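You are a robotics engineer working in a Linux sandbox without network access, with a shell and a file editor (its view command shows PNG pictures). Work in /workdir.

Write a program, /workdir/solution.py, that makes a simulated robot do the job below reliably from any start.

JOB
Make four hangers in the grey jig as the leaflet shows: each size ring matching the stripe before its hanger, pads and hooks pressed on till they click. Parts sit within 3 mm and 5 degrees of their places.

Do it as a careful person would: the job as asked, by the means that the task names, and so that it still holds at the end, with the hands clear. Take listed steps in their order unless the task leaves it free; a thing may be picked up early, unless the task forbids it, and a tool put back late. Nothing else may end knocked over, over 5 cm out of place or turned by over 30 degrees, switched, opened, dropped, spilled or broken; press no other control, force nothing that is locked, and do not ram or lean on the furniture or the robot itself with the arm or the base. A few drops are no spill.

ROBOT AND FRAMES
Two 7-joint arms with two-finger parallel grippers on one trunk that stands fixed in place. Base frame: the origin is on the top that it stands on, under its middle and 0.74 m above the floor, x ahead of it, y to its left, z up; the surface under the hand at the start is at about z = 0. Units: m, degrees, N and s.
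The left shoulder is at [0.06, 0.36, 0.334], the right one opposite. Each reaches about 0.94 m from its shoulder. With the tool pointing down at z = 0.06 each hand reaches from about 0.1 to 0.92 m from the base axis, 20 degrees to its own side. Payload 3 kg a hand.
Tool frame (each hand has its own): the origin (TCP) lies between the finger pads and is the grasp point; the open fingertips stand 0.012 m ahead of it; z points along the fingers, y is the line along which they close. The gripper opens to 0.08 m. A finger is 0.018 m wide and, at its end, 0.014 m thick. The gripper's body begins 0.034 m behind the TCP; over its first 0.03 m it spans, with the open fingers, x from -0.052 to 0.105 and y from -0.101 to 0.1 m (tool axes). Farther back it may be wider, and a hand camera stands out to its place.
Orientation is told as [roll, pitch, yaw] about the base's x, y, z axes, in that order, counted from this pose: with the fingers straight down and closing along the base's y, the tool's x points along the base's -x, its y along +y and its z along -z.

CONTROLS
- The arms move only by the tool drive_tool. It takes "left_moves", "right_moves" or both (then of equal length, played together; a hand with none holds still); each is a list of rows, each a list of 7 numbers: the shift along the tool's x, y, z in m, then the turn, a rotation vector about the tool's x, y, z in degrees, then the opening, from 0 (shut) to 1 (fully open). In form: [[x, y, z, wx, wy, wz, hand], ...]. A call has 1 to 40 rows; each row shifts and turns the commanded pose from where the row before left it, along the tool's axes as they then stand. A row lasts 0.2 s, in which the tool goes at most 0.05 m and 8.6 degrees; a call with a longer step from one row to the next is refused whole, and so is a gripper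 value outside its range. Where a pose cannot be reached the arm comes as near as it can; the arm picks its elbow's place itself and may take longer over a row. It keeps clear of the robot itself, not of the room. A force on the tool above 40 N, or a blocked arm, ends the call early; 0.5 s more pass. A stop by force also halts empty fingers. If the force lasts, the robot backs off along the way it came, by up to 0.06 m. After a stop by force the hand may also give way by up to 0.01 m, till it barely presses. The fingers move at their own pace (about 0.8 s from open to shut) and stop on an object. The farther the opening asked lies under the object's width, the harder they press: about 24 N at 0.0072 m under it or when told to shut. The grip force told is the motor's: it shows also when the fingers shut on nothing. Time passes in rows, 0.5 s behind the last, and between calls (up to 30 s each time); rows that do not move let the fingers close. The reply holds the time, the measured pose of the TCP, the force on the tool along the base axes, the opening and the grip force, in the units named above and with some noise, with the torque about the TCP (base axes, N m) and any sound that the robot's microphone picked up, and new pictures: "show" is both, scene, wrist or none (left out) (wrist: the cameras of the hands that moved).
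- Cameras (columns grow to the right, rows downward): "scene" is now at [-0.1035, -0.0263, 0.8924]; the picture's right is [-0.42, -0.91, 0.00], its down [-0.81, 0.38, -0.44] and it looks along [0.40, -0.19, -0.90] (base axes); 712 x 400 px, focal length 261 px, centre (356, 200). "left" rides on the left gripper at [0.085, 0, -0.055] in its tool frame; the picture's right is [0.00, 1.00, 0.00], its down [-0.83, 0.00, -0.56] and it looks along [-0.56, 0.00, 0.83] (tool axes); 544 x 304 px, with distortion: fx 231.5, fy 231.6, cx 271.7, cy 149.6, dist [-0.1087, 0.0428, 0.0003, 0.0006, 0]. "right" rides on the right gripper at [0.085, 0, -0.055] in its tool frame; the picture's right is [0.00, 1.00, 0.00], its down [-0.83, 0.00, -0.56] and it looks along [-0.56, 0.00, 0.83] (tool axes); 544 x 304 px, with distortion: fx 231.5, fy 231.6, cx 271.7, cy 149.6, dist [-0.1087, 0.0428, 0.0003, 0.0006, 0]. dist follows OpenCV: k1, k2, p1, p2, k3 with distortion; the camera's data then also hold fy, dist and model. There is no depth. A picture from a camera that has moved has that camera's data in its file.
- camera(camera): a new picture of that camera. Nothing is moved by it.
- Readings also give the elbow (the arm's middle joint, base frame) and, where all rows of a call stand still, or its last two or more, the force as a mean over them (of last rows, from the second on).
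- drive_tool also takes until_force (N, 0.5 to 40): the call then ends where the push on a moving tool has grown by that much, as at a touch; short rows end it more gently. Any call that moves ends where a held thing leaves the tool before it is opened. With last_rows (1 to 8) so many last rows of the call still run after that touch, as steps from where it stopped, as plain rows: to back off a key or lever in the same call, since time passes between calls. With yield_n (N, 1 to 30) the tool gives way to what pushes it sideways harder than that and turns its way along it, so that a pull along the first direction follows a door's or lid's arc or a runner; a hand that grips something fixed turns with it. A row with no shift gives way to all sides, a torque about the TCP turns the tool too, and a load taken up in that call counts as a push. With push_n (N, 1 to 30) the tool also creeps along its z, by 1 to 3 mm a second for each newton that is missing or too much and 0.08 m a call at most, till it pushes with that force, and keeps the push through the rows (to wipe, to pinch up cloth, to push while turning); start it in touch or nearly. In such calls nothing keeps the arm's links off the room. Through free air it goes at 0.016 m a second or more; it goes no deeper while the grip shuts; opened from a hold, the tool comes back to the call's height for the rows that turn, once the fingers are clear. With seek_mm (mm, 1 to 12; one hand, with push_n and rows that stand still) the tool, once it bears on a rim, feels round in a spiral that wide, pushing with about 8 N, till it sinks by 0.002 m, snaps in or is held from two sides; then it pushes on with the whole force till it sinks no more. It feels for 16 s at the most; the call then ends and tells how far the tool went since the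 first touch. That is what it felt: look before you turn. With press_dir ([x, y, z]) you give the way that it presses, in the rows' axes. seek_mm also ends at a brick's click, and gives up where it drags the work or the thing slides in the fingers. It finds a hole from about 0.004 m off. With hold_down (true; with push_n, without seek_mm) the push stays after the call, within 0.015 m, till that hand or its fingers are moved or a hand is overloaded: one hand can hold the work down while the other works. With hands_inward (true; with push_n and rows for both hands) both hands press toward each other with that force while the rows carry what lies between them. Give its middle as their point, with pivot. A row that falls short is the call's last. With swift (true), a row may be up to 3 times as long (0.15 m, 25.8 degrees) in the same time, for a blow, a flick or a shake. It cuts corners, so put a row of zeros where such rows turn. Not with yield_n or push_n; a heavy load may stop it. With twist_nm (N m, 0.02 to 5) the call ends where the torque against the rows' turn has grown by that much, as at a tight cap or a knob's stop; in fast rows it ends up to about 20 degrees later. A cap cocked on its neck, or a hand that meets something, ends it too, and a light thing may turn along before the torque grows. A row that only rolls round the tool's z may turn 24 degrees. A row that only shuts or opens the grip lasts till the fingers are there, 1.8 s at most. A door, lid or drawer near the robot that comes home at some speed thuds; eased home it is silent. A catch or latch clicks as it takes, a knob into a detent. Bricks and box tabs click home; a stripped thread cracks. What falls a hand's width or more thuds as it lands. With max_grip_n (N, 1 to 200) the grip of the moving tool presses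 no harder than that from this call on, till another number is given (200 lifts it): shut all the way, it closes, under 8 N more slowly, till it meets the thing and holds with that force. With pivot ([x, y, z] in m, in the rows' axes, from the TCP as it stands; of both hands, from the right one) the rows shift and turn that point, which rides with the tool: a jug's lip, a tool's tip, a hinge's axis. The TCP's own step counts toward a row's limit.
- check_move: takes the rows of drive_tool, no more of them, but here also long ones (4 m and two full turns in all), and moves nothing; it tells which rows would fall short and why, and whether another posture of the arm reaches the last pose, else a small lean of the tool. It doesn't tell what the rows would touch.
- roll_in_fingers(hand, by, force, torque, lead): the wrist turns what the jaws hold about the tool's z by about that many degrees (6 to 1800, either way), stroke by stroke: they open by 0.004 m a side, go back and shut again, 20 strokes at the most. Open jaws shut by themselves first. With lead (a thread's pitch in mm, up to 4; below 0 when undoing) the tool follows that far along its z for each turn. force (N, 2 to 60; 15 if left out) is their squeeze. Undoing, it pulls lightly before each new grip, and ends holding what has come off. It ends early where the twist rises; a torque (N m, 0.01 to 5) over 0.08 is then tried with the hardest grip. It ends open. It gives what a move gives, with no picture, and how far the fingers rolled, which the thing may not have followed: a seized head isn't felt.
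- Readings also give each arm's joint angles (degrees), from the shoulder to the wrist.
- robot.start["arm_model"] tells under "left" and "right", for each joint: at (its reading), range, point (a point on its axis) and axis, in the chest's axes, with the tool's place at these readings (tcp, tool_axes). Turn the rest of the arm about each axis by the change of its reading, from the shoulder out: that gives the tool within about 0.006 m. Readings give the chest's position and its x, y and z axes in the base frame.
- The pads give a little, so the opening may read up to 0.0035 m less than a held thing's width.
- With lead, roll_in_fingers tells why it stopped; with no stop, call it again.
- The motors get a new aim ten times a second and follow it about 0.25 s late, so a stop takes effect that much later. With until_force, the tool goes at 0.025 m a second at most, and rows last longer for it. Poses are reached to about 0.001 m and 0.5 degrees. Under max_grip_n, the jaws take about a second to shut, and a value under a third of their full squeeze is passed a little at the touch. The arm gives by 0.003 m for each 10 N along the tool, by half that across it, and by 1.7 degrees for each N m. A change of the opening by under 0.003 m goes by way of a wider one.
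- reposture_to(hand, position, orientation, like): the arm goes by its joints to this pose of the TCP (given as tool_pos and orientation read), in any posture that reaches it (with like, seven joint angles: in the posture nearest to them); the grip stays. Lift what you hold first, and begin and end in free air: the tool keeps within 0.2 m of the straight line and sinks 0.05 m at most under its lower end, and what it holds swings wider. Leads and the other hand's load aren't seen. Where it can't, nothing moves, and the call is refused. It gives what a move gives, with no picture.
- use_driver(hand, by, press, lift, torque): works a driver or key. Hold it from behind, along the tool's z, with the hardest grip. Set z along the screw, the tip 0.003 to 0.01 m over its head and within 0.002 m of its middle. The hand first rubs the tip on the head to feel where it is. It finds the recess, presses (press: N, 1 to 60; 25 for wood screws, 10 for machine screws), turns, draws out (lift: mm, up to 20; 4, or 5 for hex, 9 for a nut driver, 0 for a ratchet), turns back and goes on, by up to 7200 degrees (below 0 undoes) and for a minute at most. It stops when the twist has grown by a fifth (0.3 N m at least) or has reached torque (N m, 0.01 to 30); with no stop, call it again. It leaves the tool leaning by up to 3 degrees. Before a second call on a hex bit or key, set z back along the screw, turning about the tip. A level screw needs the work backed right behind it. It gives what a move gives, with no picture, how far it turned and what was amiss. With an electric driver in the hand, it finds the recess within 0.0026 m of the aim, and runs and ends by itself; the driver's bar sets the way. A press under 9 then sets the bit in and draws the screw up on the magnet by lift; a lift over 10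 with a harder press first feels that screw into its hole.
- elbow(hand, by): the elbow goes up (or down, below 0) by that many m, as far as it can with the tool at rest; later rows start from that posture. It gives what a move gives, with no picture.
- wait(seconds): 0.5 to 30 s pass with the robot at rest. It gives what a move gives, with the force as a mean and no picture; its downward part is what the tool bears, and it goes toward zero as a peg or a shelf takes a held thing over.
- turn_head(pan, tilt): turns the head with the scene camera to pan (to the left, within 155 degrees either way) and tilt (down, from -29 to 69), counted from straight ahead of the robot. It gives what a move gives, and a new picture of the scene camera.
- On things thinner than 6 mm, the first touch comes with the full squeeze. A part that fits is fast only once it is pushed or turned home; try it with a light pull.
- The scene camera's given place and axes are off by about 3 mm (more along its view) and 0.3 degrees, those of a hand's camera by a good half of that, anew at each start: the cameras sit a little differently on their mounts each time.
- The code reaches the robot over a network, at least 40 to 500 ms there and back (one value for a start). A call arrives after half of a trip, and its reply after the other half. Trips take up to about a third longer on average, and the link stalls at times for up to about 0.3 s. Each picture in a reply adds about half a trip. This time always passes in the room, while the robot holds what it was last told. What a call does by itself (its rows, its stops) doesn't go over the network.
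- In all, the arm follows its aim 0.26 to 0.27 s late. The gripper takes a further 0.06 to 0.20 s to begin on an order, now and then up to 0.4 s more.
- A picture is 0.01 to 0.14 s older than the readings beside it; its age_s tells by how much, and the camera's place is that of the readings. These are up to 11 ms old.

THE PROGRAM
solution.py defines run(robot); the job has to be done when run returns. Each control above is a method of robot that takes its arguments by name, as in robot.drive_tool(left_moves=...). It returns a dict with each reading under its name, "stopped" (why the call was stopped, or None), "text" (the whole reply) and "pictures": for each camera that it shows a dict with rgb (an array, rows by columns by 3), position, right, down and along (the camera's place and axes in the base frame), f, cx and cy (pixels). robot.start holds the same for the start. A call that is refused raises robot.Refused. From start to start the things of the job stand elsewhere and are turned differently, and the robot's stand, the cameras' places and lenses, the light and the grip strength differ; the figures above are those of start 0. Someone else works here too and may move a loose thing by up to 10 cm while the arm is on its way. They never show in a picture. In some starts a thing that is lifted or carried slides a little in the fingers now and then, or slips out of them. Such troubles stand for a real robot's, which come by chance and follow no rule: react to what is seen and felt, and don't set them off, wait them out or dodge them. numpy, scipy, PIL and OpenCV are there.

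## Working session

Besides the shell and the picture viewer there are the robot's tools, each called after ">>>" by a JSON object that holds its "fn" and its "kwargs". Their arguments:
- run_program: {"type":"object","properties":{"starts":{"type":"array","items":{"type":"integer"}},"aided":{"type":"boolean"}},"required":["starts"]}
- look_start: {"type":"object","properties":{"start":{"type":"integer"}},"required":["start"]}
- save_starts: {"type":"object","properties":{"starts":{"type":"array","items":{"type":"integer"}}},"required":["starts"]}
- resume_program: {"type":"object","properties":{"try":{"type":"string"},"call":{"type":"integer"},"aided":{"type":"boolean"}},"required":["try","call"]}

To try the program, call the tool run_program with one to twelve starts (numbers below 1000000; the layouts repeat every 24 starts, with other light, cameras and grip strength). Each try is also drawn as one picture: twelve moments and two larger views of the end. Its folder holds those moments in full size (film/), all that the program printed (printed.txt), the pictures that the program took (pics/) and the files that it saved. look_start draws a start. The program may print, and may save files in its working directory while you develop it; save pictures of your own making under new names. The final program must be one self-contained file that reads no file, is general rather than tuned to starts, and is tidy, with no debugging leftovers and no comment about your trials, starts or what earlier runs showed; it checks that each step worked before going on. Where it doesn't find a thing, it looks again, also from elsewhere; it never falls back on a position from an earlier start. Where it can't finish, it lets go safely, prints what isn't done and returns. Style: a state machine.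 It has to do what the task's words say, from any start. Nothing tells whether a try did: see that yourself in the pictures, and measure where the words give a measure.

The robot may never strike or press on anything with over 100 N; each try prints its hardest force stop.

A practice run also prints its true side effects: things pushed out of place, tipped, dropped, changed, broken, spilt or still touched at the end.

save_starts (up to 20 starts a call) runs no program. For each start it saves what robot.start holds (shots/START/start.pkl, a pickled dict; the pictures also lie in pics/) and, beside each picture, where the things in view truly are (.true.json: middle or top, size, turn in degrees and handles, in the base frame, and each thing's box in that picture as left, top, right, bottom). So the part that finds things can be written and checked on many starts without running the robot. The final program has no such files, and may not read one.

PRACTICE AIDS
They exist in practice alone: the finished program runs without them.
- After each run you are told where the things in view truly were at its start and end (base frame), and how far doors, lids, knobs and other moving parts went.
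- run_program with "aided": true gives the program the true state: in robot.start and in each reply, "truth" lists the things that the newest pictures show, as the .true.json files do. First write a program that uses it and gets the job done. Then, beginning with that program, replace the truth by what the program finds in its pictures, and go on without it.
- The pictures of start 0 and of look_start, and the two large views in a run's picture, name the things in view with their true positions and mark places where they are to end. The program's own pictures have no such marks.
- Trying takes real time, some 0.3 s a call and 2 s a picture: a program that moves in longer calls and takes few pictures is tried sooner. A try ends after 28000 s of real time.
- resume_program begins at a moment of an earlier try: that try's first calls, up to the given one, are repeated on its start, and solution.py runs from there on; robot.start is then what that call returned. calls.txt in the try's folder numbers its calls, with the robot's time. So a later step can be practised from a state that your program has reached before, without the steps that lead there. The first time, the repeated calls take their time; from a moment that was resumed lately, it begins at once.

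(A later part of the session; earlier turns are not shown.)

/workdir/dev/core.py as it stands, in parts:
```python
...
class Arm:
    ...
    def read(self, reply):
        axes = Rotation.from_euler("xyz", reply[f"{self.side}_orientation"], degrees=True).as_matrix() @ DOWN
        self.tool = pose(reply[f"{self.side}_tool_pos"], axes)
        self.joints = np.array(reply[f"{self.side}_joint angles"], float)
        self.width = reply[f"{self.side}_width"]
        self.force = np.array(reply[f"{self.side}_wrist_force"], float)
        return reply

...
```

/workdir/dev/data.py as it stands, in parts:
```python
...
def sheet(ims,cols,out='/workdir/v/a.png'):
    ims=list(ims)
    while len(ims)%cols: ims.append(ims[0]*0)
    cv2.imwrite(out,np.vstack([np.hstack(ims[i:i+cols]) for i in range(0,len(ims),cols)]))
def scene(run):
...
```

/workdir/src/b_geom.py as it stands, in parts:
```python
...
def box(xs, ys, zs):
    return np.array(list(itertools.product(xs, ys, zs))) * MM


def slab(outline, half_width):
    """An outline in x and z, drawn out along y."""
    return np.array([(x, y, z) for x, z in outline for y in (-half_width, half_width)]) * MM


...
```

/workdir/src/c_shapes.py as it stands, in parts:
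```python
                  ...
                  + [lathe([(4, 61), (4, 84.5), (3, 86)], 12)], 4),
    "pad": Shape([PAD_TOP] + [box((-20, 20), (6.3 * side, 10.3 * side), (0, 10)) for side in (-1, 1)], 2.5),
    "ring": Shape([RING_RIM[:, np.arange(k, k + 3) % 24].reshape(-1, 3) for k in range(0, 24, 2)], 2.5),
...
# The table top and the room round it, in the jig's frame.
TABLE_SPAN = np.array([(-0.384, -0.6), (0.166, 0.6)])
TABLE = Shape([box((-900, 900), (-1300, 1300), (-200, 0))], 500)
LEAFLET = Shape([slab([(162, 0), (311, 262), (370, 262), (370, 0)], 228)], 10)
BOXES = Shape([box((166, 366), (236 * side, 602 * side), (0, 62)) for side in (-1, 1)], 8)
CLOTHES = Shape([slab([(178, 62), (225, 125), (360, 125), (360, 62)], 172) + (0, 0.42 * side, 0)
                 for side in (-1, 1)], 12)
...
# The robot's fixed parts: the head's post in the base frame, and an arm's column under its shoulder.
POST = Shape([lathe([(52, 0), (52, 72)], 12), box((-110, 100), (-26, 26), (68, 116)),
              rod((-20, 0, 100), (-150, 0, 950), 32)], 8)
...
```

```bash
cd /workdir && cat src/h_station.py src/i_parts.py
```

```text
# ------------------------------------------------------------------------------------------- finding the station

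CELL = 0.003
ON_THE_LEVEL = {"shift_mm": (10, 10, 0.01), "turn_deg": (0.001, 0.001, 5)}


def ground_grid(low, high, height):
    xs, ys = np.arange(low[0], high[0], CELL), np.arange(low[1], high[1], CELL)
    return np.stack(np.meshgrid(xs, ys, height, indexing="ij"), axis=-1)[:, :, 0]


def mean_on(grid, views, images):
    """The mean of the pictures' values on a grid of points."""
    total, count = 0, 1e-3
    for view, image in zip(views, images):
        pixels = view.project(grid)
        free = sample(view.free, pixels).astype(np.float32)
        total, count = total + free * sample(image, pixels), count + free
    return total / count


def rectangle_mean(image, size, yaw, offset=0.0):
    """For each cell of a ground grid, the mean over a turned rectangle that lies offset along its own x."""
    half = int((norm(size) / 2 + abs(offset)) / CELL) + 1
    cells = (np.indices((2 * half + 1,) * 2).transpose(1, 2, 0) - half) * CELL
    kernel = (abs(cells @ turn(Z, yaw)[:2, :2] - (offset, 0)) <= np.divide(size, 2)).all(-1)
    return cv2.filter2D(image, -1, (kernel / kernel.sum()).astype(np.float32), borderType=cv2.BORDER_CONSTANT)


def find_jig(views):
    """The jig's frame and its stripes' colours from near to far, or None."""
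    grid = ground_grid((0.1, -0.6), (0.65, 0.6), STRIPE_Z)
    tints = [mean_on(grid, views, [tinted(view.chroma, hue, 0.22, 25) for view in views]) for hue in HUES.values()]
    best, found = 0.5, None
    for yaw in range(-15, 16, 3):
        stripes = np.array([[rectangle_mean(tint, (0.012, 0.1), yaw, x) - rectangle_mean(tint, (0.05, 0.1), yaw, x)
                             for tint in tints] for x in STRIPE_X]) / 0.7
        score = stripes.max(1).mean(0)
        i, j = np.unravel_index(score.argmax(), score.shape)
        colours = [list(HUES)[k] for k in stripes[:, :, i, j].argmax(1)]
        if score[i, j] > best and len(set(colours)) == 4:
            best, found = score[i, j], (pose(grid[i, j] * (1, 1, 0), turn(Z, yaw)), colours)
    return found


def calibrate(frame, views):
    """Fits the jig's frame and the hand cameras' places on their mounts to the stripes. Returns the frame."""
    lenses = list({id(view.lens): view.lens for view in views}.values())
    stripes = Thing("stripes", STRIPES, frame)
    fit(stripes, views, creases=False, **ON_THE_LEVEL)
    frame = stripes.frame
    spreads = np.r_[0.01, 0.01, 0.05, np.tile(np.repeat([0.002, 0.004], 3), len(lenses))]

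    def misfit(unknowns, matches):
        values = unknowns * spreads
        stripes.frame = frame @ pose((values[0], values[1], 0), spin(Z * values[2]))
        for lens, offset in zip(lenses, values[3:].reshape(-1, 6)):
            lens.offset = pose(offset[:3], spin(offset[3:]))
        return np.concatenate([0.3 * unknowns] + [
            clear * (((view.project(to_world(stripes.frame, edges.points)) - edges.pixels) * edges.normals).sum(1) - out)
            for view, edges, (out, clear) in matches])

    solution = np.zeros(len(spreads))
    for reach in (5, 4, 3, 2):
        seen = [(view, visible_edges(view, stripes, creases=False)) for view in views]
        found = [(view, edges, find_edges(view, edges, reach)) for view, edges in seen if len(edges.points)]
        solution = least_squares(misfit, solution, args=(found,), loss="soft_l1", f_scale=0.3).x
        misfit(solution, found)
    return stripes.frame if edge_support(stripes, views) > 0.6 else None


def balance_colours(frame, views):
    """Sets a camera's cast by the grey table before the jig, and its vividness by the stripes."""
    def median_chroma(local):
        points = to_world(frame, local.reshape(-1, 3))
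        return np.median(np.vstack([sample(view.chroma, view.project(points))[view.shows(points)] for view in views]), 0)

    lens = views[0].lens
    lens.cast = lens.cast + lens.vividness * median_chroma(ground_grid((-0.19, -0.2), (-0.13, 0.2), 0))
    lens.vividness *= float(np.mean([norm(median_chroma(ground_grid((x - 0.003, -0.04), (x + 0.004, 0.04), STRIPE_Z)))
                                     for x in STRIPE_X]))


def find_boards(jig, views):
    """The bodies' rack, left of the jig, and the board of the hooks and pads, right of it."""
    local = ground_grid(*TABLE_SPAN, BOARD_TOP)
    wood = mean_on(to_world(jig, local), views, [tinted(view.chroma, 38, 0.3, 20) for view in views])
    boards = []
    for kind, shape, side in (("rack", RACK, 1), ("board", BOARD, -1)):
        yaws = np.arange(-15, 16, 3)
        scores = np.array([rectangle_mean(wood * (side * local[..., 1] > 0), 2 * shape.half[:2], yaw) for yaw in yaws])
        k, i, j = np.unravel_index(scores.argmax(), scores.shape)
        plate = Thing(kind, Shape(shape.pieces[:1], 8), jig @ pose(local[i, j] * (1, 1, 0), turn(Z, yaws[k])))
        fit(plate, views, reaches=(10, 8, 6, 4, 3), creases=False, **ON_THE_LEVEL)
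        if scores[k, i, j] > 0.3:
            boards.append(Thing(kind, shape, plate.frame, 0.001))
    return boards


# --------------------------------------------------------------------------------------------- finding the parts

KIT = {("body", ""): 4, ("pad", ""): 8, ("hook", ""): 4, **{("ring", colour): 1 for colour in HUES}}
SURE = 0.55

# The point by which a part shows on a map of the table, and its usual ways to rest: turns about its x and y, and weight.
ANCHORS = {"body": (0, 0, 0.035), "pad": (0, 0, 0.009), "ring": (0, 0, 0.006), "hook": (0, 0, 0.011)}
RESTS = {"body": [(0, 0, 2), (90, 0, 2), (-90, 0, 2), (45, 0, 1), (-45, 0, 1), (135, 0, 0.3), (-135, 0, 0.3)],
         "pad": [(0, 0, 6), (0, 20, 1), (20, 0, 1), (90, 0, 1), (0, 90, 1)],
         "ring": [(0, 0, 2), (30, 0, 2), (60, 0, 1), (90, 0, 2)],
         "hook": [(0, 0, 5)] + [(side * tilt, 0, weight) for side in (-1, 1)
                                for tilt, weight in ((96, 4), (85, 2), (73, 1.5), (60, 1.5), (47, 1.5), (33, 1))]}


def cue(view, kind, colour=""):
    """An image that is higher on such a part than round it."""
    name = colour or ("white" if kind == "body" else "dark")
    if name not in view.cues:
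        if colour:
            along, across = np.moveaxis(view.chroma @ turn(Z, HUES[colour])[:2, :2], -1, 0)
            image = 0.7 * np.maximum(along - 1.5 * abs(across), 0)
        else:
            red, _, blue = np.moveaxis(np.log(view.smooth + 8), -1, 0)
            image = blue - 0.5 * norm(view.chroma) if name == "white" else -red - 0.8 * np.maximum(norm(view.chroma), 0.2)
        view.cues[name] = np.where(view.free, image, np.nan).astype(np.float32)
    return view.cues[name]


@lru_cache(maxsize=None)
def outlines(kind, count=40):
    """For directions all round a part, evenly spaced points of its outline with their outward normals."""
    shape = SHAPES[kind]
    heights, angles = np.linspace(-0.995, 0.995, 200), np.arange(200) * np.pi * (3 - np.sqrt(5))
    radii = np.sqrt(1 - heights ** 2)
    directions = np.column_stack([radii * np.cos(angles), radii * np.sin(angles), heights])
    tables = []
    for direction in directions:
        rim = (shape.face_a @ direction > 0) != (shape.face_b @ direction > 0)
        across = np.cross(shape.tangent[rim], direction)
        normals = unit(across) * np.sign((across * (shape.face_a + shape.face_b)[rim]).sum(1))[:, None]
        outside = np.isinf(shape.entry(10 * direction, shape.edge[rim] + 0.5 * MM * normals)[0])
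        run = np.cumsum(norm(across) * shape.length[rim] * outside)
        chosen = np.searchsorted(run, (np.arange(count) + 0.5) / count * run[-1])
        tables.append((shape.edge[rim][chosen], normals[chosen]))
    return directions, np.array(tables, np.float32)


def outline_scores(kind, colour, frames, views, gap):
    """For many poses near one place, how clearly the cue falls across the part's outline in each view."""
    directions, tables = outlines(kind)
    middle = (frames[:, :3, :3] @ SHAPES[kind].middle + frames[:, :3, 3]).mean(0)
    scores = []
    for view in views:
        table = tables[(unit(view.eye - middle) @ frames[:, :3, :3] @ directions.T).argmax(1)]
        reach = np.float32(max(gap, 1.2 * norm(view.eye - middle) / view.focus[0]))
        points = np.concatenate([table[:, 0] - reach * table[:, 1], table[:, 0] + reach * table[:, 1]], axis=1)
        seen = (inverse(view.frame) @ frames).astype(np.float32)
        pixels = view.pixels(*np.moveaxis(seen[:, :3, :3] @ points.transpose(0, 2, 1) + seen[:, :3, 3:], 1, 0))
        inner, outer = np.split(sample(cue(view, kind, colour), pixels), 2, axis=1)
        scores.append(np.nan_to_num((inner - outer) / (abs(inner - outer) + 0.12)).mean(1))
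    return np.array(scores)


def scatter(frames, pivot, shift, turn_deg, random):
    """Shifts and turns frames at random about a point of their own."""
    moved = frames.copy()
    turns = Rotation.from_rotvec(random.normal(size=(len(frames), 3)) * np.radians(turn_deg)).as_matrix()
    moved[:, :3, :3] = turns @ frames[:, :3, :3]
    moved[:, :3, 3] += (frames - moved)[:, :3, :3] @ pivot + random.normal(size=(len(frames), 3)) * shift
    return moved


def likely_poses(kind, colour, place, views, floor):
    """A random search, from coarse to fine, for the poses near a place whose outline fits the pictures best."""
    random, shape = np.random.default_rng(0), SHAPES[kind]
    count = {"body": 6000, "pad": 500, "ring": 300, "hook": 2500}[kind]
    rests = np.array(RESTS[kind], float)
    angles = rests[random.choice(len(rests), count, p=rests[:, 2] / rests[:, 2].sum())]
    angles[:, 2] = random.uniform(0, 360, count)
    frames = np.tile(np.eye(4), (count, 1, 1))
    frames[:, :3, :3] = Rotation.from_euler("xyz", angles, degrees=True).as_matrix()
    frames[:, :3, 3] = place - frames[:, :3, :3] @ ANCHORS[kind]
    frames[:, 2, 3] = floor - (frames[:, 2, :3] @ shape.corners.T).min(1)
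    spread = 0.012 if kind == "body" else 0.003
    frames = scatter(frames, shape.middle, spread * np.array([1, 1, 0.5]), 0, random)
    scores = outline_scores(kind, colour, frames, views, 0.005 if kind == "body" else 0.0028).mean(0)
    for keep, size in ((24, 2.5), (16, 2), (12, 1.5), (8, 1.1), (6, 0.8), (5, 0.5)):
        parents = frames[np.argsort(-scores)[:keep]]
        brood = scatter(np.repeat(parents, 25, 0), shape.middle, 0.7 * size * MM,
                        np.degrees(size * MM / min(shape.radius, 0.05)), random)
        brood[::25] = parents
        scores = outline_scores(kind, colour, brood, views, size * MM).mean(0).reshape(keep, 25)
        frames, scores = brood.reshape(keep, 25, 4, 4)[np.arange(keep), scores.argmax(1)], scores.max(1)
        if scores.max() < 0.25:
            return []
    return frames[np.argsort(-scores)[:3]]


def certainty(part, views, screens):
    """How well (0 to 1) the pictures show the outline of such a part at its pose."""
    found, total = 0.0, 10.0
    for view in views:
        edges = visible_edges(view, part, screens, creases=False)
        if len(edges.points):
            offsets, clear = find_edges(view, edges, 2)
            inner, outer = (sample(cue(view, part.kind, part.colour), edges.pixels + side * edges.normals)
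                            for side in (-1.5, 1.5))
            found += edges.lengths @ (clear * np.exp(-(offsets / 1.3) ** 2) * ramp(np.nan_to_num(inner - outer), -0.04, 0.12))
            total += edges.lengths.sum()
    return found / total


def best_views(place, views, screens, count=4):
    """The nearest views, from different sides, that show a place."""
    marks = place + 0.01 * np.vstack([X, -X, Y, -Y, Z, 0 * Z])
    merits = {view: view.shows(marks, screens).mean() ** 2 / norm(view.eye - place) for view in views}
    chosen = []
    while len(chosen) < count and merits and max(merits.values()) > 0.8:
        best = max(merits, key=merits.get)
        chosen.append(best)
        merits = {view: merit * (0.6 + 0.4 * ramp(angle_between(view.eye - place, best.eye - place), 0, 30))
                  for view, merit in merits.items() if view is not best}
    return chosen


def identify(kinds, place, views, world, *left_out):
    """The part that the pictures show at a place, with its certainty."""
    screens = world.screens(place, *left_out)
    views = best_views(place, views, screens)
    best = (0, None)
    for kind, colour in kinds if len(views) > 1 else ():
        for frame in likely_poses(kind, colour, place, views[:3], world.floor(place)):
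            part = Thing(kind, SHAPES[kind], frame, colour=colour)
            fit(part, views, screens, reaches=(3, 2, 1.5, 1))
            best = max(best, (certainty(part, views, screens), part), key=lambda pair: pair[0])
    return best


def spots(kind, colour, views, world, wanted):
    """Places where two views agree that something of a part's colour stands out, the clearest first."""
    kernel = cv2.getStructuringElement(cv2.MORPH_ELLIPSE, (13, 13))
    grids = np.array([to_world(world.jig.frame, ground_grid(*TABLE_SPAN, z)) for z in (0.007, 0.013, 0.019, 0.027)])
    votes = []
    for grid in grids:
        maps = []
        for view in views:
            image = sample(cue(view, kind, colour) + 10, view.project(grid))
            unseen = ~(image > 1)
            raised = cv2.morphologyEx(np.where(unseen, np.float32(20), image), cv2.MORPH_TOPHAT, kernel)
            maps.append(np.where(unseen, np.nan, raised / (raised + 0.3)))
        second = np.sort(np.nan_to_num(maps), axis=0)[-2]
        mean = np.nansum(maps, 0) / np.maximum(np.isfinite(maps).sum(0), 1)
        votes.append(cv2.GaussianBlur(np.sqrt(second * mean), (0, 0), 1.4))
    vote, level = np.max(votes, 0), np.argmax(votes, 0)
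    i, j = np.nonzero((vote == cv2.dilate(vote, np.ones((7, 7), np.uint8))) & (vote > 0.25))
    order = np.argsort(-vote[i, j])
    return [place for place in grids[level[i, j], i, j][order] if wanted(place)]
```

```bash
cd /workdir && cat src/m_arm.py dev/rec.py dev/collect.py
```

```text
# -------------------------------------------------------------------------------------------------------- arms

FULL_OPENING = 0.08
TRAVEL_GAP = 0.012
PARKED = np.array([-25.0, -62, 0, 158, 0, 84, -25])


class Trouble(Exception):
    """A step that did not go as planned."""


class Arm:
    """One arm with its gripper and camera: it plans its own postures and paths and carries them out."""

    def __init__(self, robot, side, kinematics, world):
        self.robot, self.side, self.kinematics, self.world = robot, side, kinematics, world
        self.lens = Lens()
        self.other = None
        self.held, self.hold = None, None
        self.opening = FULL_OPENING
        self.read(robot.start)

    def read(self, reply):
        axes = Rotation.from_euler("xyz", reply[f"{self.side}_orientation"], degrees=True).as_matrix() @ DOWN
        self.tool = pose(reply[f"{self.side}_tool_pos"], axes)
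        self.joints = np.array(reply[f"{self.side}_joint angles"], float)
        self.width = reply[f"{self.side}_width"]
        self.force = np.array(reply[f"{self.side}_wrist_force"], float)
        return reply

    def look(self):
        """Takes a picture. The camera's pose tells the tool's more exactly than the readings do."""
        view = View(self.robot.camera(camera=self.side)["pictures"][self.side], self.lens)
        self.tool = view.told @ inverse(CAMERA_MOUNT)
        view.blockers.append(hand_at(self.tool, self.width, with_palm=False))
        return view

    # Planning.

    def ball_table(self, part, hold):
        if part is None:
            return BALLS
        balls = PART_BALLS[part.kind]
        return np.vstack([BALLS, np.column_stack([np.full(len(balls), 7), to_world(hold, balls[:, :3]), balls[:, 3]])])

    def gaps(self, postures, which, part=None, hold=None, beside=None):
        """The room that each posture leaves, with a part in the hand and the other arm in a given posture."""
        balls = self.kinematics.balls(postures, self.ball_table(part, hold))
        other = self.other.kinematics.balls(PARKED if beside is None else beside)
        return np.minimum.reduce([self.world.gaps(balls[:, which], part), ball_gap(balls, other) - 0.02,
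                                  ball_gap(balls[:, UPPER_BALLS], balls[:, OUTER_BALLS]),
                                  ball_gap(balls[:, FOREARM_BALLS], balls[:, HAND_BALLS]) + TRAVEL_GAP])

    def strain(self, postures):
        """A cost that grows near the joints' limits, with a low elbow and with a twisted forearm."""
        limits = (12 / np.maximum(self.kinematics.slack(postures), 0.1)).sum(-1)
        return limits + ((postures[..., [1, 2, 4]] / (70, 90, 80)) ** 2).sum(-1)

    def way_out(self, frames, near, part=None, hold=None):
        """The cost of straight moves through the tool frames, and the posture at the last, which lies in free air."""
        postures = self.kinematics.postures(frames[0])
        costs = self.strain(postures) + abs(postures - near).max(1) / 120
        order = np.argsort(costs)[:60:2]
        if not len(order):
            return np.inf, None
        for index in order[self.gaps(postures[order], LINK_BALLS) > TRAVEL_GAP][:9:3]:
            path = self.kinematics.follow(postures[index], frames[1:])
            if (path is not None and self.kinematics.slack(path).min() > 2
                    and self.gaps(path, LINK_BALLS).min() > TRAVEL_GAP
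                    and self.gaps(path[-1], MOVING_BALLS, part, hold)[0] > TRAVEL_GAP + 0.002):
                return costs[index] + self.strain(path).max() - self.strain(path[0]), path[-1]
        return np.inf, None

    def is_free(self, start, goal, over_table):
        path = np.linspace(start, goal, int(abs(goal - start).max() / 2.5) + 2)
        places = self.kinematics.frames(path)[:, 7, :3, 3]
        if over_table:
            overhang = self.world.overhang(places)
            if overhang.max() > max(overhang[0], overhang[-1], -0.04) + 0.005:
                return False
        gaps = self.gaps(path, MOVING_BALLS, self.held, self.hold, self.other.joints)
        return (gaps >= np.minimum(TRAVEL_GAP, gaps[0] - 0.002 + 0.1 * norm(places - places[0]))).all()

    def waypoints(self, goal):
        """Postures above both ends of a journey, above its middle, and drawn in toward the shoulder."""
        ends = [self.joints, goal]
        tools = [self.kinematics.tool(end) for end in ends]
        halfway = self.kinematics.tool(np.mean(ends, 0))
        middle = pose((tools[0][:3, 3] + tools[1][:3, 3]) / 2, halfway[:3, :3])
        starts = list(zip(ends, tools)) + [(np.mean(ends, 0), middle), (np.mean(ends, 0), halfway)]
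        paths = [self.kinematics.follow(joints, [shifted(tool, by)]) for joints, tool in starts
                 for by in (0.05 * Z, 0.12 * Z, 0.05 * (Z - X), 0.12 * (Z - X), -0.1 * X, -0.2 * X)]
        found = [path[-1] for path in paths if path is not None]
        found += [np.r_[end[0] + end[2], PARKED[1:6], end[6]] for end in ends] + [PARKED]
        found = np.array([joints for joints in found if self.kinematics.slack(joints).min() > 2])
        return found[self.gaps(found, MOVING_BALLS, self.held, self.hold, self.other.joints) > TRAVEL_GAP]

    def route(self, goal, over_table):
        if self.is_free(self.joints, goal, over_table):
            return [goal]
        nodes = np.vstack([self.joints, goal, self.waypoints(goal)])
        effort = 50 + abs(nodes[:, None] - nodes).max(2) + 0.2 * abs(nodes[:, None] - nodes).sum(2)
        queue, reached = [(0, 0, [0])], set()
        while queue:
            _, spent, trail = heapq.heappop(queue)
            last = trail[-1]
            if last in reached or len(trail) > 1 and not self.is_free(nodes[trail[-2]], nodes[last], over_table):
                continue
            if last == 1:
                return list(nodes[trail[1:]])
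            reached.add(last)
            for node in set(range(len(nodes))) - reached:
                total = spent + effort[last, node]
                heapq.heappush(queue, (total + effort[node, 1] * (node != 1), total, trail + [node]))
        return None

    # Moving.

    def travel(self, goal):
        """Goes to a posture through free air. A held part stays above the table where that is possible."""
        if abs(goal - self.joints).max() < 0.3:
            return
        route = (self.held and self.route(goal, over_table=True)) or self.route(goal, over_table=False)
        if not route:
            raise Trouble(f"the {self.side} arm has no free path")
        for posture in route:
            self.swing(posture)

    def swing(self, goal, splits=2):
        """One move by the joints; a move that is too wide for one call is halved."""
        tools = self.kinematics.frames(np.linspace(self.joints, goal, 20))[:, 7]
        places = tools[:, :3, 3]
        wide = (norm(places - np.linspace(places[0], places[-1], 20)).max() > 0.18
                or places[:, 2].min() < places[[0, -1], 2].min() - 0.04)
        if not (wide and splits):
            angles = Rotation.from_matrix(tools[-1, :3, :3] @ DOWN).as_euler("xyz", degrees=True)
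            try:
                reply = self.read(self.robot.reposture_to(hand=self.side, position=places[-1].tolist(),
                                                          orientation=angles.tolist(), like=goal.tolist()))
            except self.robot.Refused as refusal:
                if not splits:
                    raise Trouble(f"a move of the {self.side} arm was refused: {refusal}") from refusal
            else:
                if reply["stopped"]:
                    raise Trouble(reply["stopped"])
                return
        self.swing((self.joints + goal) / 2, splits - 1)
        self.swing(goal, splits - 1)

    def park(self):
        if abs(self.joints - PARKED).max() > 5:
            self.travel(PARKED)

    def rows(self, frames, step):
        rows, here = [], self.tool
        for frame in frames:
            shift, rotation = frame[:3, 3] - here[:3, 3], spin_of(inverse(here) @ frame)
            count = int(max(norm(shift) / step, np.degrees(norm(rotation)) / 8)) + 1
            for k in range(count):
                axes = here[:3, :3] @ spin(rotation * k / count)
                rows.append([*(shift @ axes / count), *(np.degrees(rotation) / count), self.opening / FULL_OPENING])
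            here = frame
        return np.array(rows).tolist()

    def drive(self, rows, **options):
        try:
            return self.read(self.robot.drive_tool(**{f"{self.side}_moves": rows}, **options))
        except self.robot.Refused as refusal:
            raise Trouble(f"a move of the {self.side} hand was refused: {refusal}") from refusal

    def can_glide(self, frames):
        return "every row is in reach" in self.robot.check_move(**{f"{self.side}_moves": self.rows(frames, 0.03)})

    def glide(self, frames, step=0.03):
        """Straight moves through free air."""
        reply = self.drive(self.rows(frames, step))
        if reply["stopped"] or norm(self.tool[:3, 3] - frames[-1][:3, 3]) > 0.015:
            raise Trouble(reply["stopped"] or f"the {self.side} hand fell short")

    def feel(self, frames, force, step=0.005):
        """Slow straight moves that end at a touch."""
        return self.drive(self.rows(frames, step), until_force=force)

    def stay(self, count=1, **options):
        return self.drive([[0, 0, 0, 0, 0, 0, self.opening / FULL_OPENING]] * count, **options)

    def set_fingers(self, opening):
        self.opening = min(opening, FULL_OPENING)
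        return self.stay()

    def aim(self, target, distance, unlike=(), yaws=range(0, 360, 30), pitches=(0, 17, 34, 55), hidden_by=()):
        """The cost and posture of the best view of a target from another side than the given views."""
        best = (np.inf, None)
        options = []
        for yaw, pitch in itertools.product(yaws, pitches):
            tool = pose(target, tool_axes(yaw, pitch)) @ pose(-to_world(CAMERA_MOUNT, distance * Z))
            eye = (tool @ CAMERA_MOUNT)[:3, 3]
            apart = min([angle_between(eye - target, view.eye - target) for view in unlike], default=90)
            marks = target + 0.008 * np.vstack([X, -X, Y, -Y, Z])
            hidden = np.any([thing.hides(eye, marks) for thing in hidden_by], axis=0).mean()
            cost = max(0, 45 - apart) / 5 + 10 * hidden + max(0, 30 - angle_between(eye - target, Z)) / 30
            options.append((cost, norm(spin_of(inverse(self.tool) @ tool)), tool))
        for cost, turning, tool in sorted(options, key=lambda option: option[0] + option[1] / 3):
            if cost + turning / 3 + 1.5 > best[0]:
                break
            effort, posture = self.way_out([tool], self.joints)
            best = min(best, (cost + effort, posture), key=lambda option: option[0])
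        return best




import pickle, time as _time
class Rec:
    """dev only: records pictures with readings"""
    def __init__(s,robot):
        s._r=robot; s.start=robot.start; s.Refused=robot.Refused; s.n=0; s.last=robot.start; s.t0=_time.time(); s.c0=_time.process_time()
        if 'arm_model' not in s.start:
            s.start=dict(robot.wait(seconds=.5)); s.start['pictures']={}
            rng=[[-164,164],[-99,99],[-164,164],[6,174],[-164,164],[-33,179],[-209,119]]
            s.start['arm_model']={h:{'point':[[.06,y,0]],'range':rng} for h,y in(('left',.36),('right',-.36))}
        s.log=open('log.txt','w')
    def __getattr__(s,name):
        f=getattr(s._r,name)
        def call(**k):
            s.n+=1
            try: r=f(**k)
            except s.Refused as e:
                print(s.n,name,'REFUSED',e,file=s.log,flush=True); raise
            if 'left_width' in r: s.last={a:b for a,b in r.items() if a not in('pictures','truth','text')}
            for c,p in (r.get('pictures') or {}).items():
                d={a:b for a,b in p.items() if a!='rgb'}; d['png']=cv2.imencode('.png',np.asarray(p['rgb']))[1]; d['truth']=r.get('truth'); d['read']=s.last; d['cam']=c
                pickle.dump(d,open(f'p{s.n:04d}.pkl','wb'))
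            h=k.get('hand') or k.get('camera') or ('left' if 'left_moves' in k else 'right')
            ex={a:b for a,b in r.items() if not a.startswith(('left_','right_','chest','head ','time','text','stopped','pictures','truth','stops','every')) and 'allow' not in a}
            o={a:b for a,b in k.items() if a not in('left_moves','right_moves','hand','position','orientation','like','camera')}
            print(s.n,name[:5],h[0],o or '',*[r.get(a,'') for a in('time_s',h+'_tool_pos',h+'_orientation',h+'_wrist_force',h+'_width')],(r.get('stopped') or '')[:110],ex or '',file=s.log,flush=True)
            s.reply=r
            return r
        return call
    def note(s,*a): print('#',*a,file=s.log,flush=True)
def run(robot):
    robot=Rec(robot); rng=np.random.default_rng(int(robot.start['pictures']['scene']['rgb'].sum()))
    kin={h:Kinematics(h,robot.start) for h in('left','right')}
    world=World([k.shoulder for k in kin.values()]); arms=[Arm(robot,h,kin[h],world) for h in kin]
    arms[0].other,arms[1].other=arms[::-1]
    frame,colours=find_jig([View(robot.start['pictures']['scene'],Lens())]); world.set_jig(frame)
    world.room.append(Thing('wall',Shape([box((-384,166),(-600,600),(0,90))],500),frame))
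    tags={}; truth={}
    def look(a,tag):
        v=a.look(); tags[robot.n]=tag
        for t in robot.reply['truth']: truth[(t['name'],)+tuple(np.round(t['centre'],2))]=t
        return v
    for a in arms: a.park()
    for a,side in zip(arms,(1,-1)):
        for yaw,pitch,dist in((-90,15,.23),(-170,15,.23),(-10,15,.23)):
            c,q=a.aim(to_world(frame,(0,0,.013)),dist,yaws=[side*yaw+d for d in(0,-20,20)],pitches=(pitch,25,34))
            if q is None: print('no calib',a.side,yaw); continue
            a.travel(q); look(a,'calib')
        for x,y in((-.13,.1),(.09,.1),(.09,.3),(.09,.5),(-.13,.5),(-.13,.3)):
            for dx in(0,.04,.08):
                c,q=a.aim(to_world(frame,(x+dx,side*y,0)),.3,yaws=(0,-30*side,30*side),pitches=(34,45) if x<0 else (34,))
                if q is not None: break
            if q is None: print('no survey',a.side,x,y); continue
            a.travel(q); look(a,'survey')
        a.park()
    world.room.pop()
    for t in truth.values():
        kind=next((k for k in SHAPES if t['name'].endswith(k)),None)
        if kind and not any(norm(p.middle-t['centre'])<.005 for p in world.parts):
            R=turn(Z,t['yaw']); world.parts.append(Thing(kind,SHAPES[kind],pose(t['centre']-R@SHAPES[kind].middle,R))); world.parts[-1].tilt=t['tilt']
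    for a in arms[::-1]:
        ps=[p for p in world.parts if (p.kind in('ring','body'))==(a.side=='left') and (p.tilt>3 or p.middle[0]>.46 or p.middle[0]<.13 or rng.random()<.2)]
        for p in sorted(ps,key=lambda p:p.middle[1]):
            vs=[]
            for k in range(2):
                for d in(.15,.19,.23):
                    c,q=a.aim(p.middle,d+.05*(p.kind=='body'),vs,hidden_by=world.screens(p.middle,p))
                    if c<8: break
                if q is None: print('no view',p.kind,p.middle); continue
                try: a.travel(q)
                except Trouble as e: print(e); continue
                vs.append(look(a,tuple(p.middle)))
        a.park()
    pickle.dump((tags,list(truth.values()),frame),open('tags.pkl','wb'))
    robot.turn_head(pan=0,tilt=0)
    print('real',round(_time.time()-robot.t0),'cpu',round(_time.process_time()-robot.c0))
```

```bash
cd /workdir && cat build.sh dev/data.py dev/t5.py dev/t7.py dev/t8.py dev/t9.py dev/mock.py
```

```text
#!/bin/bash
# build.sh -> dev/core.py (library)
cd /workdir; cat src/[a-z]_*.py > dev/core.py
from core import *
import pickle,glob,time,os
np.set_printoptions(precision=3,suppress=True,linewidth=170)
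SH=[(.06,.36,.334),(.06,-.36,.334)]
def load_view(f,lenses):
    d=pickle.load(open(f,'rb')); d['rgb']=cv2.imdecode(d['png'],1); c=d['cam']
    v=View(d,lenses.setdefault(c,Lens())); v.d=d; v.side=c; v.n=int(f[-8:-4])
    if c!='scene':
        v.tool=v.told@inverse(CAMERA_MOUNT); v.blockers.append(hand_at(v.tool,d['read'][c+'_width'],False))
    return v
def load(run):
    lenses={}; return {int(f[-8:-4]):load_view(f,lenses) for f in sorted(glob.glob(f'/workdir/runs/{run}/p0*.pkl'))}
def kind_of(t): return next((k for k in SHAPES if t['name'].endswith(k)),None)
def crop(v,p,things=(),size=.11,px=240,text='',screens=()):
    c=v.project(np.array(p,float)); r=size/2*v.focus[0]/max(to_local(v.frame,p)[2],.03); s=px/(2*r)
    im=cv2.warpAffine(v.rgb[:,:,::-1],np.array([[s,0,px/2-s*c[0]],[0,s,px/2-s*c[1]]]),(px,px),flags=cv2.INTER_CUBIC)
    im=(255*(np.clip(im,0,255)/max(np.percentile(im,99),1)).clip(0,1)**.75).astype(np.uint8).copy()
    for t in things:
        e=visible_edges(v,t,[k for k in screens if k is not t])
        for q,o in zip((e.pixels-c)*s+px/2,e.outer):
            if 0<=q[0]<px-1 and 0<=q[1]<px-1: im[int(q[1]+.5),int(q[0]+.5)]=(0,255,0) if o else (255,0,255)
    cv2.putText(im,text,(2,11),0,.38,(0,255,255)); return im
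def sheet(ims,cols,out='/workdir/v/a.png'):
    ims=list(ims)
    while len(ims)%cols: ims.append(ims[0]*0)
    cv2.imwrite(out,np.vstack([np.hstack(ims[i:i+cols]) for i in range(0,len(ims),cols)]))
def scene(run):
    tags,frame,L,B=pickle.load(open(f'/workdir/runs/{run}/prep.pkl','rb')); lenses=dict(left=L[0],right=L[1])
    V={n:load_view(f'/workdir/runs/{run}/p{n:04d}.pkl',lenses) for n in tags}
    w=World(SH); w.set_jig(frame); w.boards=[Thing(k,RACK if k=='rack' else BOARD,f,.001) for k,f in B]
    survey=[V[n] for n,t in tags.items() if t in('calib','survey')]
    close={}
    for n,t in tags.items():
        if isinstance(t,tuple): close.setdefault(t,[]).append(V[n])
    return w,survey,close
def truths(views):
    T={}
    for v in views:
        for t in v.d['truth']:
            if kind_of(t) and not any(norm(np.subtract(t['centre'],k))<.004 for k in T): T[tuple(t['centre'])]=t
    return list(T.values())
RUNS=[os.path.basename(os.path.dirname(r)) for r in sorted(glob.glob('/workdir/runs/*/prep.pkl'))]
from data import *
import sys
from mock import JY
def prep(run):
    V=load(run); s=int(run.split('start')[1])
    f=f'../runs/{run}/tags.pkl'
    tags=pickle.load(open(f,'rb'))[0] if os.path.exists(f) else dict(zip(V,(['calib']*3+['survey']*6)*2))
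    vs=[V[n] for n,t in tags.items() if t in('calib','survey')]; cal=[V[n] for n,t in tags.items() if t=='calib']
    t0=time.time(); frame,col=find_jig(cal); frame=calibrate(frame,vs)
    for h in('left','right'): balance_colours(frame,[v for v in vs if v.side==h])
    w=World(SH); w.set_jig(frame); w.boards=find_boards(frame,vs)
    L=[next(v.lens for v in vs if v.side==h) for h in('left','right')]
    print(s,((frame[:2,3]-(.334,JY[s]))*1000).round(1),round(heading(frame[:,0]),2),round(edge_support(Thing('',STRIPES,frame),vs),2),*[((l.offset[:3,3]*1000).round(1).tolist(),round(l.vividness,2)) for l in L],*[((b.frame[:2,3]-(0,JY[s])).round(4).tolist(),round(float(heading(b.frame[:,0])),1)) for b in w.boards],round(time.time()-t0,1))
    pickle.dump((tags,frame,L,[(b.kind,b.frame) for b in w.boards]),open(f'../runs/{run}/prep.pkl','wb'))
for run in sorted(glob.glob('../runs/01[23]_*')): prep(os.path.basename(run))
from data import *
import sys
ims=[]
for run in RUNS[int(sys.argv[1]):int(sys.argv[2])]:
    w,sv,cl=scene(run); T=truths(sv); t0=time.time(); rack=w.boards[0]; out=[]
    for f in RACK_SLOTS: w.parts.append(Thing('body',SHAPES['body'],rack.frame@f))
    for b in w.parts:
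        sc=w.screens(b.middle,b); vs=best_views(b.middle+.03*Z,sv,sc); fit(b,vs,sc,shift_mm=3,turn_deg=2); out.append((certainty(b,vs,sc),b))
    ns=0; rej=[]
    for kinds in [[('ring',c)] for c in HUES]+[[('pad',''),('hook','')]]:
        S=spots(*kinds[0],sv,w,lambda p:min(t.distance(p*(1,1,0)+(0,0,.005)) for t in w.mounts+[w.jig])>0.002)
        for p in S:
            if any(q.distance(p)<.002 for q in w.parts): continue
            ns+=1; c,part=identify(kinds,p,sv,w)
            if c>.4 and all(q.gap(part)>-.003 for q in w.parts): w.parts.append(part); out.append((c,part))
            elif c: rej.append(round(float(c),2))
    print(run,'spots',ns,'t',round(time.time()-t0),'rej',sorted(rej)[-4:])
    line=[]
    for t in T:
        m=[(c,p) for c,p in out if p.kind==kind_of(t) and norm(p.middle-t['centre'])<.012]
        if not m: print('  MISS',t['name'],t['centre'],t['tilt']); ims+=[crop(v,t['centre'],w.parts,px=150,text='miss') for v in best_views(np.array(t['centre']),sv,w.screens(np.array(t['centre'])))[:3]]; continue
        c,p=m[0]; out.remove(m[0]); e=norm(p.middle-t['centre'])*1000; dt=angle_between(p.frame[:3,2],Z)-t['tilt']
        if p.kind=='ring': dt=min(abs(dt),abs(180-angle_between(p.frame[:3,2],Z)-t['tilt']))
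        line.append(f"{p.kind[0]}{c:.2f}/{e:.1f}/{dt:.0f}")
    print('  ',' '.join(sorted(line)))
    for c,p in out: print('  FALSE',p.kind,p.middle,round(c,2)); ims+=[crop(v,p.middle,[p],px=150,text='false') for v in best_views(p.middle,sv,[])[:2]]
if ims: sheet(ims[:48],12)
from data import *
ims=[]
for run in ['012_start8','013_start1','013_start15']:
    w,sv,cl=scene(run)
    for p,vs in list(cl.items())[1:]:
        p=np.array(p); t=min(truths(vs),key=lambda t:norm(t['centre']-p)); k=kind_of(t); col=t['name'].split()[0] if k=='ring' else ''
        if k=='body' or t['tilt']==0:
            R=turn(Z,t['yaw']); part=Thing(k,SHAPES[k],pose(t['centre']-R@SHAPES[k].middle,R),colour=col); fit(part,vs,w.screens(p))
        else:
            r=[identify([(k,col)],q,vs,w) for q in spots(k,col,vs,w,lambda q:norm(q-p)<.045)]
            c,part=max(r,key=lambda a:a[0],default=(0,None))
            if part is None: print('none',k); continue
        for v in vs:
            e=visible_edges(v,part,w.screens(p),False); o,c=find_edges(v,e,2)
            ims.append(crop(v,p,[part],text=f"{certainty(part,[v],w.screens(p)):.2f} off{np.median(o):.2f} {np.median(abs(o)):.2f} cl{c.mean():.2f}",px=235,size=2.4*part.shape.radius,screens=w.screens(p)))
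sheet(ims[:32],8)
from data import *
ims=[]
def over(v,things,s=1.75):
    im=cv2.resize((255*(v.rgb[:,:,::-1]/v.rgb.max())**.75).astype(np.uint8),None,fx=s,fy=s,interpolation=cv2.INTER_CUBIC)
    for t in things:
        e=visible_edges(v,t)
        for q in e.pixels: cv2.circle(im,tuple(np.round((q+.5)*s-.5).astype(int).tolist()),1,(0,255,0),-1)
    return im
w,sv,cl=scene('012_start8'); c=[v for vs in cl.values() for v in vs]
for v in (c[1],c[6],c[8],sv[12]): ims.append(over(v,[t for t in w.things() if t.kind not in('wall','table','clothes')]))
sheet(ims,2)
from core import *
import pickle,time
np.set_printoptions(precision=3,suppress=True,linewidth=170)
JY=[-.16,.14,-.16,-.16,-.16,.04,-.06,.14,-.06,.04,-.06,.04,.04,.14,.04,.14,-.06,.14,.14,-.16,.14,.14,.04,-.06]
class Mock:
    class Refused(Exception): pass
    def __init__(s,n):
        s.start=pickle.load(open(f'/workdir/shots/{n%24}/start.pkl','rb')); s.K={h:Kinematics(h,s.start) for h in('left','right')}
        s.q={h:np.array(s.start[h+'_joint angles']) for h in s.K}; s.w={h:.08 for h in s.K}; s.t=0; s.n=0
    def reply(s):
        r={'stopped':None}; s.n+=1
        for h in s.K:
            T=s.K[h].tool(s.q[h]); r.update({h+'_tool_pos':T[:3,3],h+'_orientation':Rotation.from_matrix(T[:3,:3]@DOWN).as_euler('xyz',degrees=True),h+'_joint angles':s.q[h],h+'_width':s.w[h],h+'_wrist_force':[0,0,0]})
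        return r
    def reposture_to(s,hand,position,orientation,like):
        s.t+=1.2+abs(s.q[hand]-like).max()/42; s.q[hand]=np.array(like); return s.reply()
def setup(n):
    robot=Mock(n); world=World([k.shoulder for k in robot.K.values()]); arms=[Arm(robot,h,robot.K[h],world) for h in robot.K]
    arms[0].other,arms[1].other=arms[::-1]; world.set_jig(pose((.334,JY[n%24],0)))
    return robot,world,arms
```

View /workdir/start0/pics/000_scene.png

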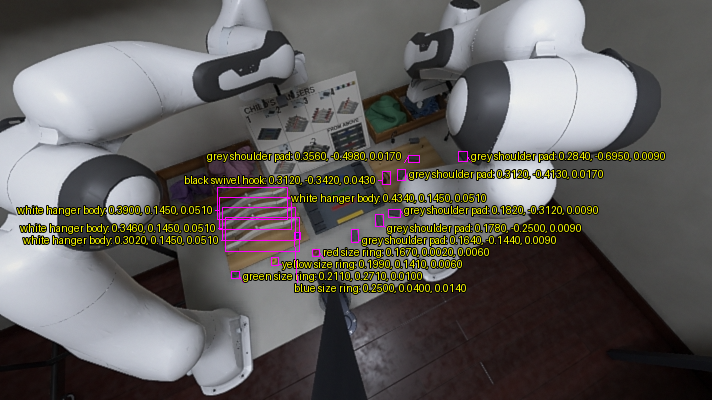

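```bash
cd /workdir && python - <<'E'
import re
p='src/c_shapes.py'; s=open(p).read()
s=s.replace("TABLE_SPAN = np.array([(-0.384, -0.6), (0.166, 0.6)])","TABLE_SPAN = np.array([(-0.384, -0.6), (0.161, 0.6)])")
s=s.replace("slab([(162, 0), (311, 262), (370, 262), (370, 0)], 228)","slab([(159, 0), (308, 262), (370, 262), (370, 0)], 235)")
s=s.replace("box((166, 366), (236 * side, 602 * side), (0, 62))","box((161, 366), (237 * side, 602 * side), (0, 60))")
s=s.replace("slab([(178, 62), (225, 125), (360, 125), (360, 62)], 172)","slab([(173, 60), (222, 125), (360, 125), (360, 60)], 172)")
s=s.replace("box((-110, 100), (-26, 26), (68, 116))","box((-110, 82), (-26, 26), (68, 116))")
s=s.replace("(6.3 * side, 10.3 * side)","(7 * side, 10.3 * side)")
open(p,'w').write(s)
E
cat dev/t10.py; ./build.sh; cd dev; time python t7.py 0 4
```

```text
from data import *
w,sv,cl=scene('012_start8'); c=[v for vs in cl.values() for v in vs]
def tri(obs,x0): 
    r=least_squares(lambda x:np.concatenate([v.project(x)-np.array(p) for v,p in obs]),x0); return r.x,r.fun
x,f=tri([(c[6],np.array((1290-952,75))/1.75),(c[8],np.array((434,748-532))/1.75)],(.5,-.3,.06)); print('box corner',to_local(w.jig.frame,x),f)
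acc={k:{} for k in SHAPES}; ims=[]
for run in RUNS:
    w,sv,cl=scene(run); allv=sv+[v for vs in cl.values() for v in vs]
    if run[-2:] in('t5','t9'):
        for v in best_views(np.array([.09,0,.1]),allv,[],4): ims.append(crop(v,np.array([.04,0,.07]),[w.mounts[0]],size=.25,px=300))
    for p,vs in cl.items():
        p=np.array(p); t=min(truths(vs),key=lambda t:norm(t['centre']-p)); k=kind_of(t); col=t['name'].split()[0] if k=='ring' else ''
        if t['tilt']>1 or norm(t['centre']-p)>.002: continue
        R=turn(Z,t['yaw']); part=Thing(k,SHAPES[k],pose(t['centre']-R@SHAPES[k].middle,R),colour=col); sc=w.screens(p)
        if k=='body': sc+=[b for b in [Thing('body',SHAPES['body'],w.boards[0].frame@f) for f in RACK_SLOTS] if norm(b.middle-p)>.02]
        vs=vs+best_views(p,sv,sc,3); fit(part,vs,sc,shift_mm=(3,3,.01),turn_deg=(.01,.01,2))
        for v in vs:
            e=visible_edges(v,part,sc)
            if not len(e.points): continue
            o,cq=find_edges(v,e,4 if k=='body' else 2); P=to_world(part.frame,e.points)
            sl=np.einsum('nij,nj->ni',v.project(P[:,None]+1e-4*part.frame[:3,:3].T)-e.pixels[:,None],e.normals)/.1
            for q,s,oo,cc in zip(e.points,sl,o,cq):
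                m=np.array([1 if k=='hook' else np.sign(q[0]),1,1])
                if k=='body': key=(int(round(abs(q[0])*1000)),int(round(q[2]*1000))); s=np.array([s[0]*m[0],s[1]*np.sign(q[1]),s[2]])
                elif k=='pad': key=(int(abs(q[0])>.0179)*round(abs(q[0])*1000),int(abs(q[1])>.0062)*round(abs(q[1])*1000),round(q[2]*1000) if not .001<q[2]<.0155 else 8); s=s*np.sign(q)**[1,1,0]
                elif k=='ring': key=(round(norm(q[:2])*1000),round(q[2]/.006)*6); s=np.array([s[:2]@unit(q[:2]),0,s[2]])
                else: key=(round(q[0]*100)*10,round(q[2]*100)*10); s=np.array([s[0],s[1]*np.sign(q[1]),s[2]])
                acc[k].setdefault(key,[]).append((*s,oo,cc))
for k in acc:
    print(k,end=': ')
    for key in sorted(acc[k])[::2 if k=='body' else 1]:
        A=np.array(acc[k][key])
        if len(A)<30: continue
        d=np.zeros(3)
        for i in range(5):
            W=A[:,4]/(1+(A[:,3]-A[:,:3]@d)**2/.5); d=np.linalg.solve((A[:,:3].T*W)@A[:,:3]+np.eye(3)*W.sum()*.01,(A[:,:3].T*W)@A[:,3])
        if abs(d).max()>.45: print(key,d.round(1).tolist(),end='; ')
    print()
sheet(ims,4)
012_start8 spots 176 t 17 rej [0.39, 0.39, 0.4, 0.49]
  MISS black swivel hook [0.465, -0.373, 0.033] 49
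   b0.66/0.2/0 b0.70/0.7/0 b0.76/1.0/0 b0.83/1.5/1 h0.53/1.6/-0 h0.65/0.5/1 p0.42/0.6/5 p0.42/6.2/4 p0.58/0.5/3 p0.67/0.8/5 p0.70/0.5/6 p0.74/0.3/1 r0.63/0.6/1 r0.64/2.2/13 r0.71/1.5/2 r0.78/0.9/2
  FALSE ring [0.461 0.35  0.023] 0.41
  FALSE ring [-0.044 -0.083  0.014] 0.4
  FALSE ring [-0.047 -0.13   0.011] 0.42
  FALSE ring [ 0.225 -0.662  0.011] 0.43
  FALSE ring [ 0.49  -0.669  0.008] 0.58
  FALSE hook [ 0.431 -0.446  0.043] 0.7
  FALSE pad [ 0.12  -0.166  0.009] 0.46
  FALSE pad [-0.053  0.181  0.009] 0.43
  FALSE pad [-0.06  -0.115  0.009] 0.42
  FALSE pad [ 0.493 -0.663  0.008] 0.46
  FALSE pad [-0.051  0.118  0.011] 0.47
  FALSE pad [0.403 0.548 0.009] 0.5
  FALSE pad [ 0.493 -0.128  0.012] 0.4
  FALSE pad [0.406 0.317 0.013] 0.5
  FALSE pad [ 0.368 -0.666  0.018] 0.41
  FALSE pad [0.482 0.262 0.02 ] 0.49
  FALSE pad [0.451 0.545 0.012] 0.41
  FALSE pad [0.481 0.338 0.021] 0.47
013_start0 spots 194 t 19 rej [0.42, 0.44, 0.51, 0.54]
  MISS green size ring [0.211, 0.271, 0.01] 27
  MISS blue size ring [0.25, 0.04, 0.014] 0
  MISS grey shoulder pad [0.164, -0.444, 0.009] 0
  MISS grey shoulder pad [0.433, -0.546, 0.017] 0
   b0.64/0.8/0 b0.66/0.8/0 b0.67/0.9/0 b0.81/0.8/0 h0.62/1.2/0 h0.66/0.7/1 h0.67/1.2/1 p0.42/10.4/3 p0.43/6.4/3 p0.55/1.4/10 p0.60/1.2/2 p0.60/2.3/18 p0.68/0.7/3 r0.58/0.8/4 r0.66/0.7/2
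  FALSE ring [0.459 0.246 0.026] 0.45
  FALSE ring [-0.045 -0.231  0.013] 0.42
  FALSE ring [ 0.489 -0.767  0.014] 0.5
  FALSE hook [ 0.476 -0.469  0.034] 0.58
  FALSE pad [ 0.493 -0.76   0.008] 0.47
  FALSE pad [ 0.366 -0.764  0.02 ] 0.45
  FALSE pad [0.481 0.149 0.024] 0.42
  FALSE pad [0.479 0.222 0.028] 0.44
  FALSE pad [0.481 0.257 0.017] 0.53
  FALSE pad [0.502 0.178 0.012] 0.51
013_start1 spots 176 t 17 rej [0.41, 0.75, 0.76, 0.85]
  MISS grey shoulder pad [0.455, -0.039, 0.011] 90
   b0.69/0.5/0 b0.73/0.6/0 b0.77/0.6/0 b0.84/2.1/0 h0.62/1.7/1 h0.64/1.6/0 h0.68/1.6/0 p0.43/3.1/12 p0.46/4.8/13 p0.49/0.9/-1 p0.53/0.9/3 p0.59/0.6/3 p0.67/0.6/4 r0.63/0.7/3 r0.65/1.0/5 r0.68/1.0/2 r0.72/1.8/1
  FALSE ring [0.459 0.547 0.026] 0.51
  FALSE ring [0.459 0.566 0.022] 0.54
  FALSE ring [ 0.488 -0.469  0.005] 0.51
  FALSE hook [ 0.149 -0.253  0.034] 0.66
  FALSE pad [ 0.491 -0.471  0.007] 0.45
  FALSE pad [ 0.126 -0.206  0.009] 0.56
  FALSE hook [0.467 0.463 0.036] 0.45
  FALSE pad [ 0.502 -0.356  0.013] 0.6
  FALSE pad [ 0.502 -0.183  0.01 ] 0.59
  FALSE pad [0.502 0.638 0.009] 0.59
  FALSE pad [0.501 0.71  0.01 ] 0.52
  FALSE pad [ 0.502 -0.29   0.012] 0.7
  FALSE pad [ 0.502 -0.249  0.013] 0.79
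  FALSE pad [0.502 0.56  0.009] 0.83
  FALSE pad [0.481 0.545 0.017] 0.44
  FALSE pad [0.502 0.517 0.009] 0.76
  FALSE pad [0.501 0.476 0.014] 0.74
013_start15 spots 196 t 19 rej [0.62, 0.77, 0.85, 0.86]
  MISS grey shoulder pad [0.457, -0.309, 0.012] 26
  MISS grey shoulder pad [0.222, -0.13, 0.017] 0
   b0.66/1.2/0 b0.68/0.6/0 b0.71/0.9/0 b0.80/0.4/1 h0.61/1.7/0 h0.69/1.2/0 h0.70/2.1/1 p0.54/0.4/1 p0.62/0.5/2 p0.63/0.4/1 p0.68/0.2/2 r0.49/1.0/73 r0.54/1.7/8 r0.58/1.2/4 r0.66/1.4/2
  FALSE ring [0.445 0.568 0.02 ] 0.42
  FALSE ring [-0.042  0.076  0.016] 0.42
  FALSE hook [ 0.171 -0.171  0.033] 0.66
  FALSE pad [ 0.489 -0.469  0.011] 0.4
  FALSE pad [ 0.366 -0.212  0.014] 0.6
  FALSE pad [-0.05  -0.093  0.013] 0.45
  FALSE pad [0.401 0.743 0.028] 0.51
  FALSE pad [ 0.203 -0.472  0.006] 0.42
  FALSE pad [ 0.503 -0.219  0.007] 0.83
  FALSE pad [ 0.503 -0.419  0.012] 0.67
  FALSE pad [ 0.503 -0.173  0.007] 0.67
  FALSE pad [0.5   0.661 0.019] 0.48
  FALSE pad [ 0.501 -0.298  0.015] 0.8
real	1m15.056s
user	2m0.379s
sys	0m0.354s
```

```bash
cd /workdir/dev && cat > v1.py <<'E'
from data import *
import sys
w,sv,cl=scene(sys.argv[1])
ims=[(255*(v.rgb[:,:,::-1]/255)**.8).astype(np.uint8) for v in sv]
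sheet([ims[i] for i in (3,4,5,6,7,8,12,13,14,15,16,17)],3)
E
python v1.py 013_start0
```

```text
(no output)
```

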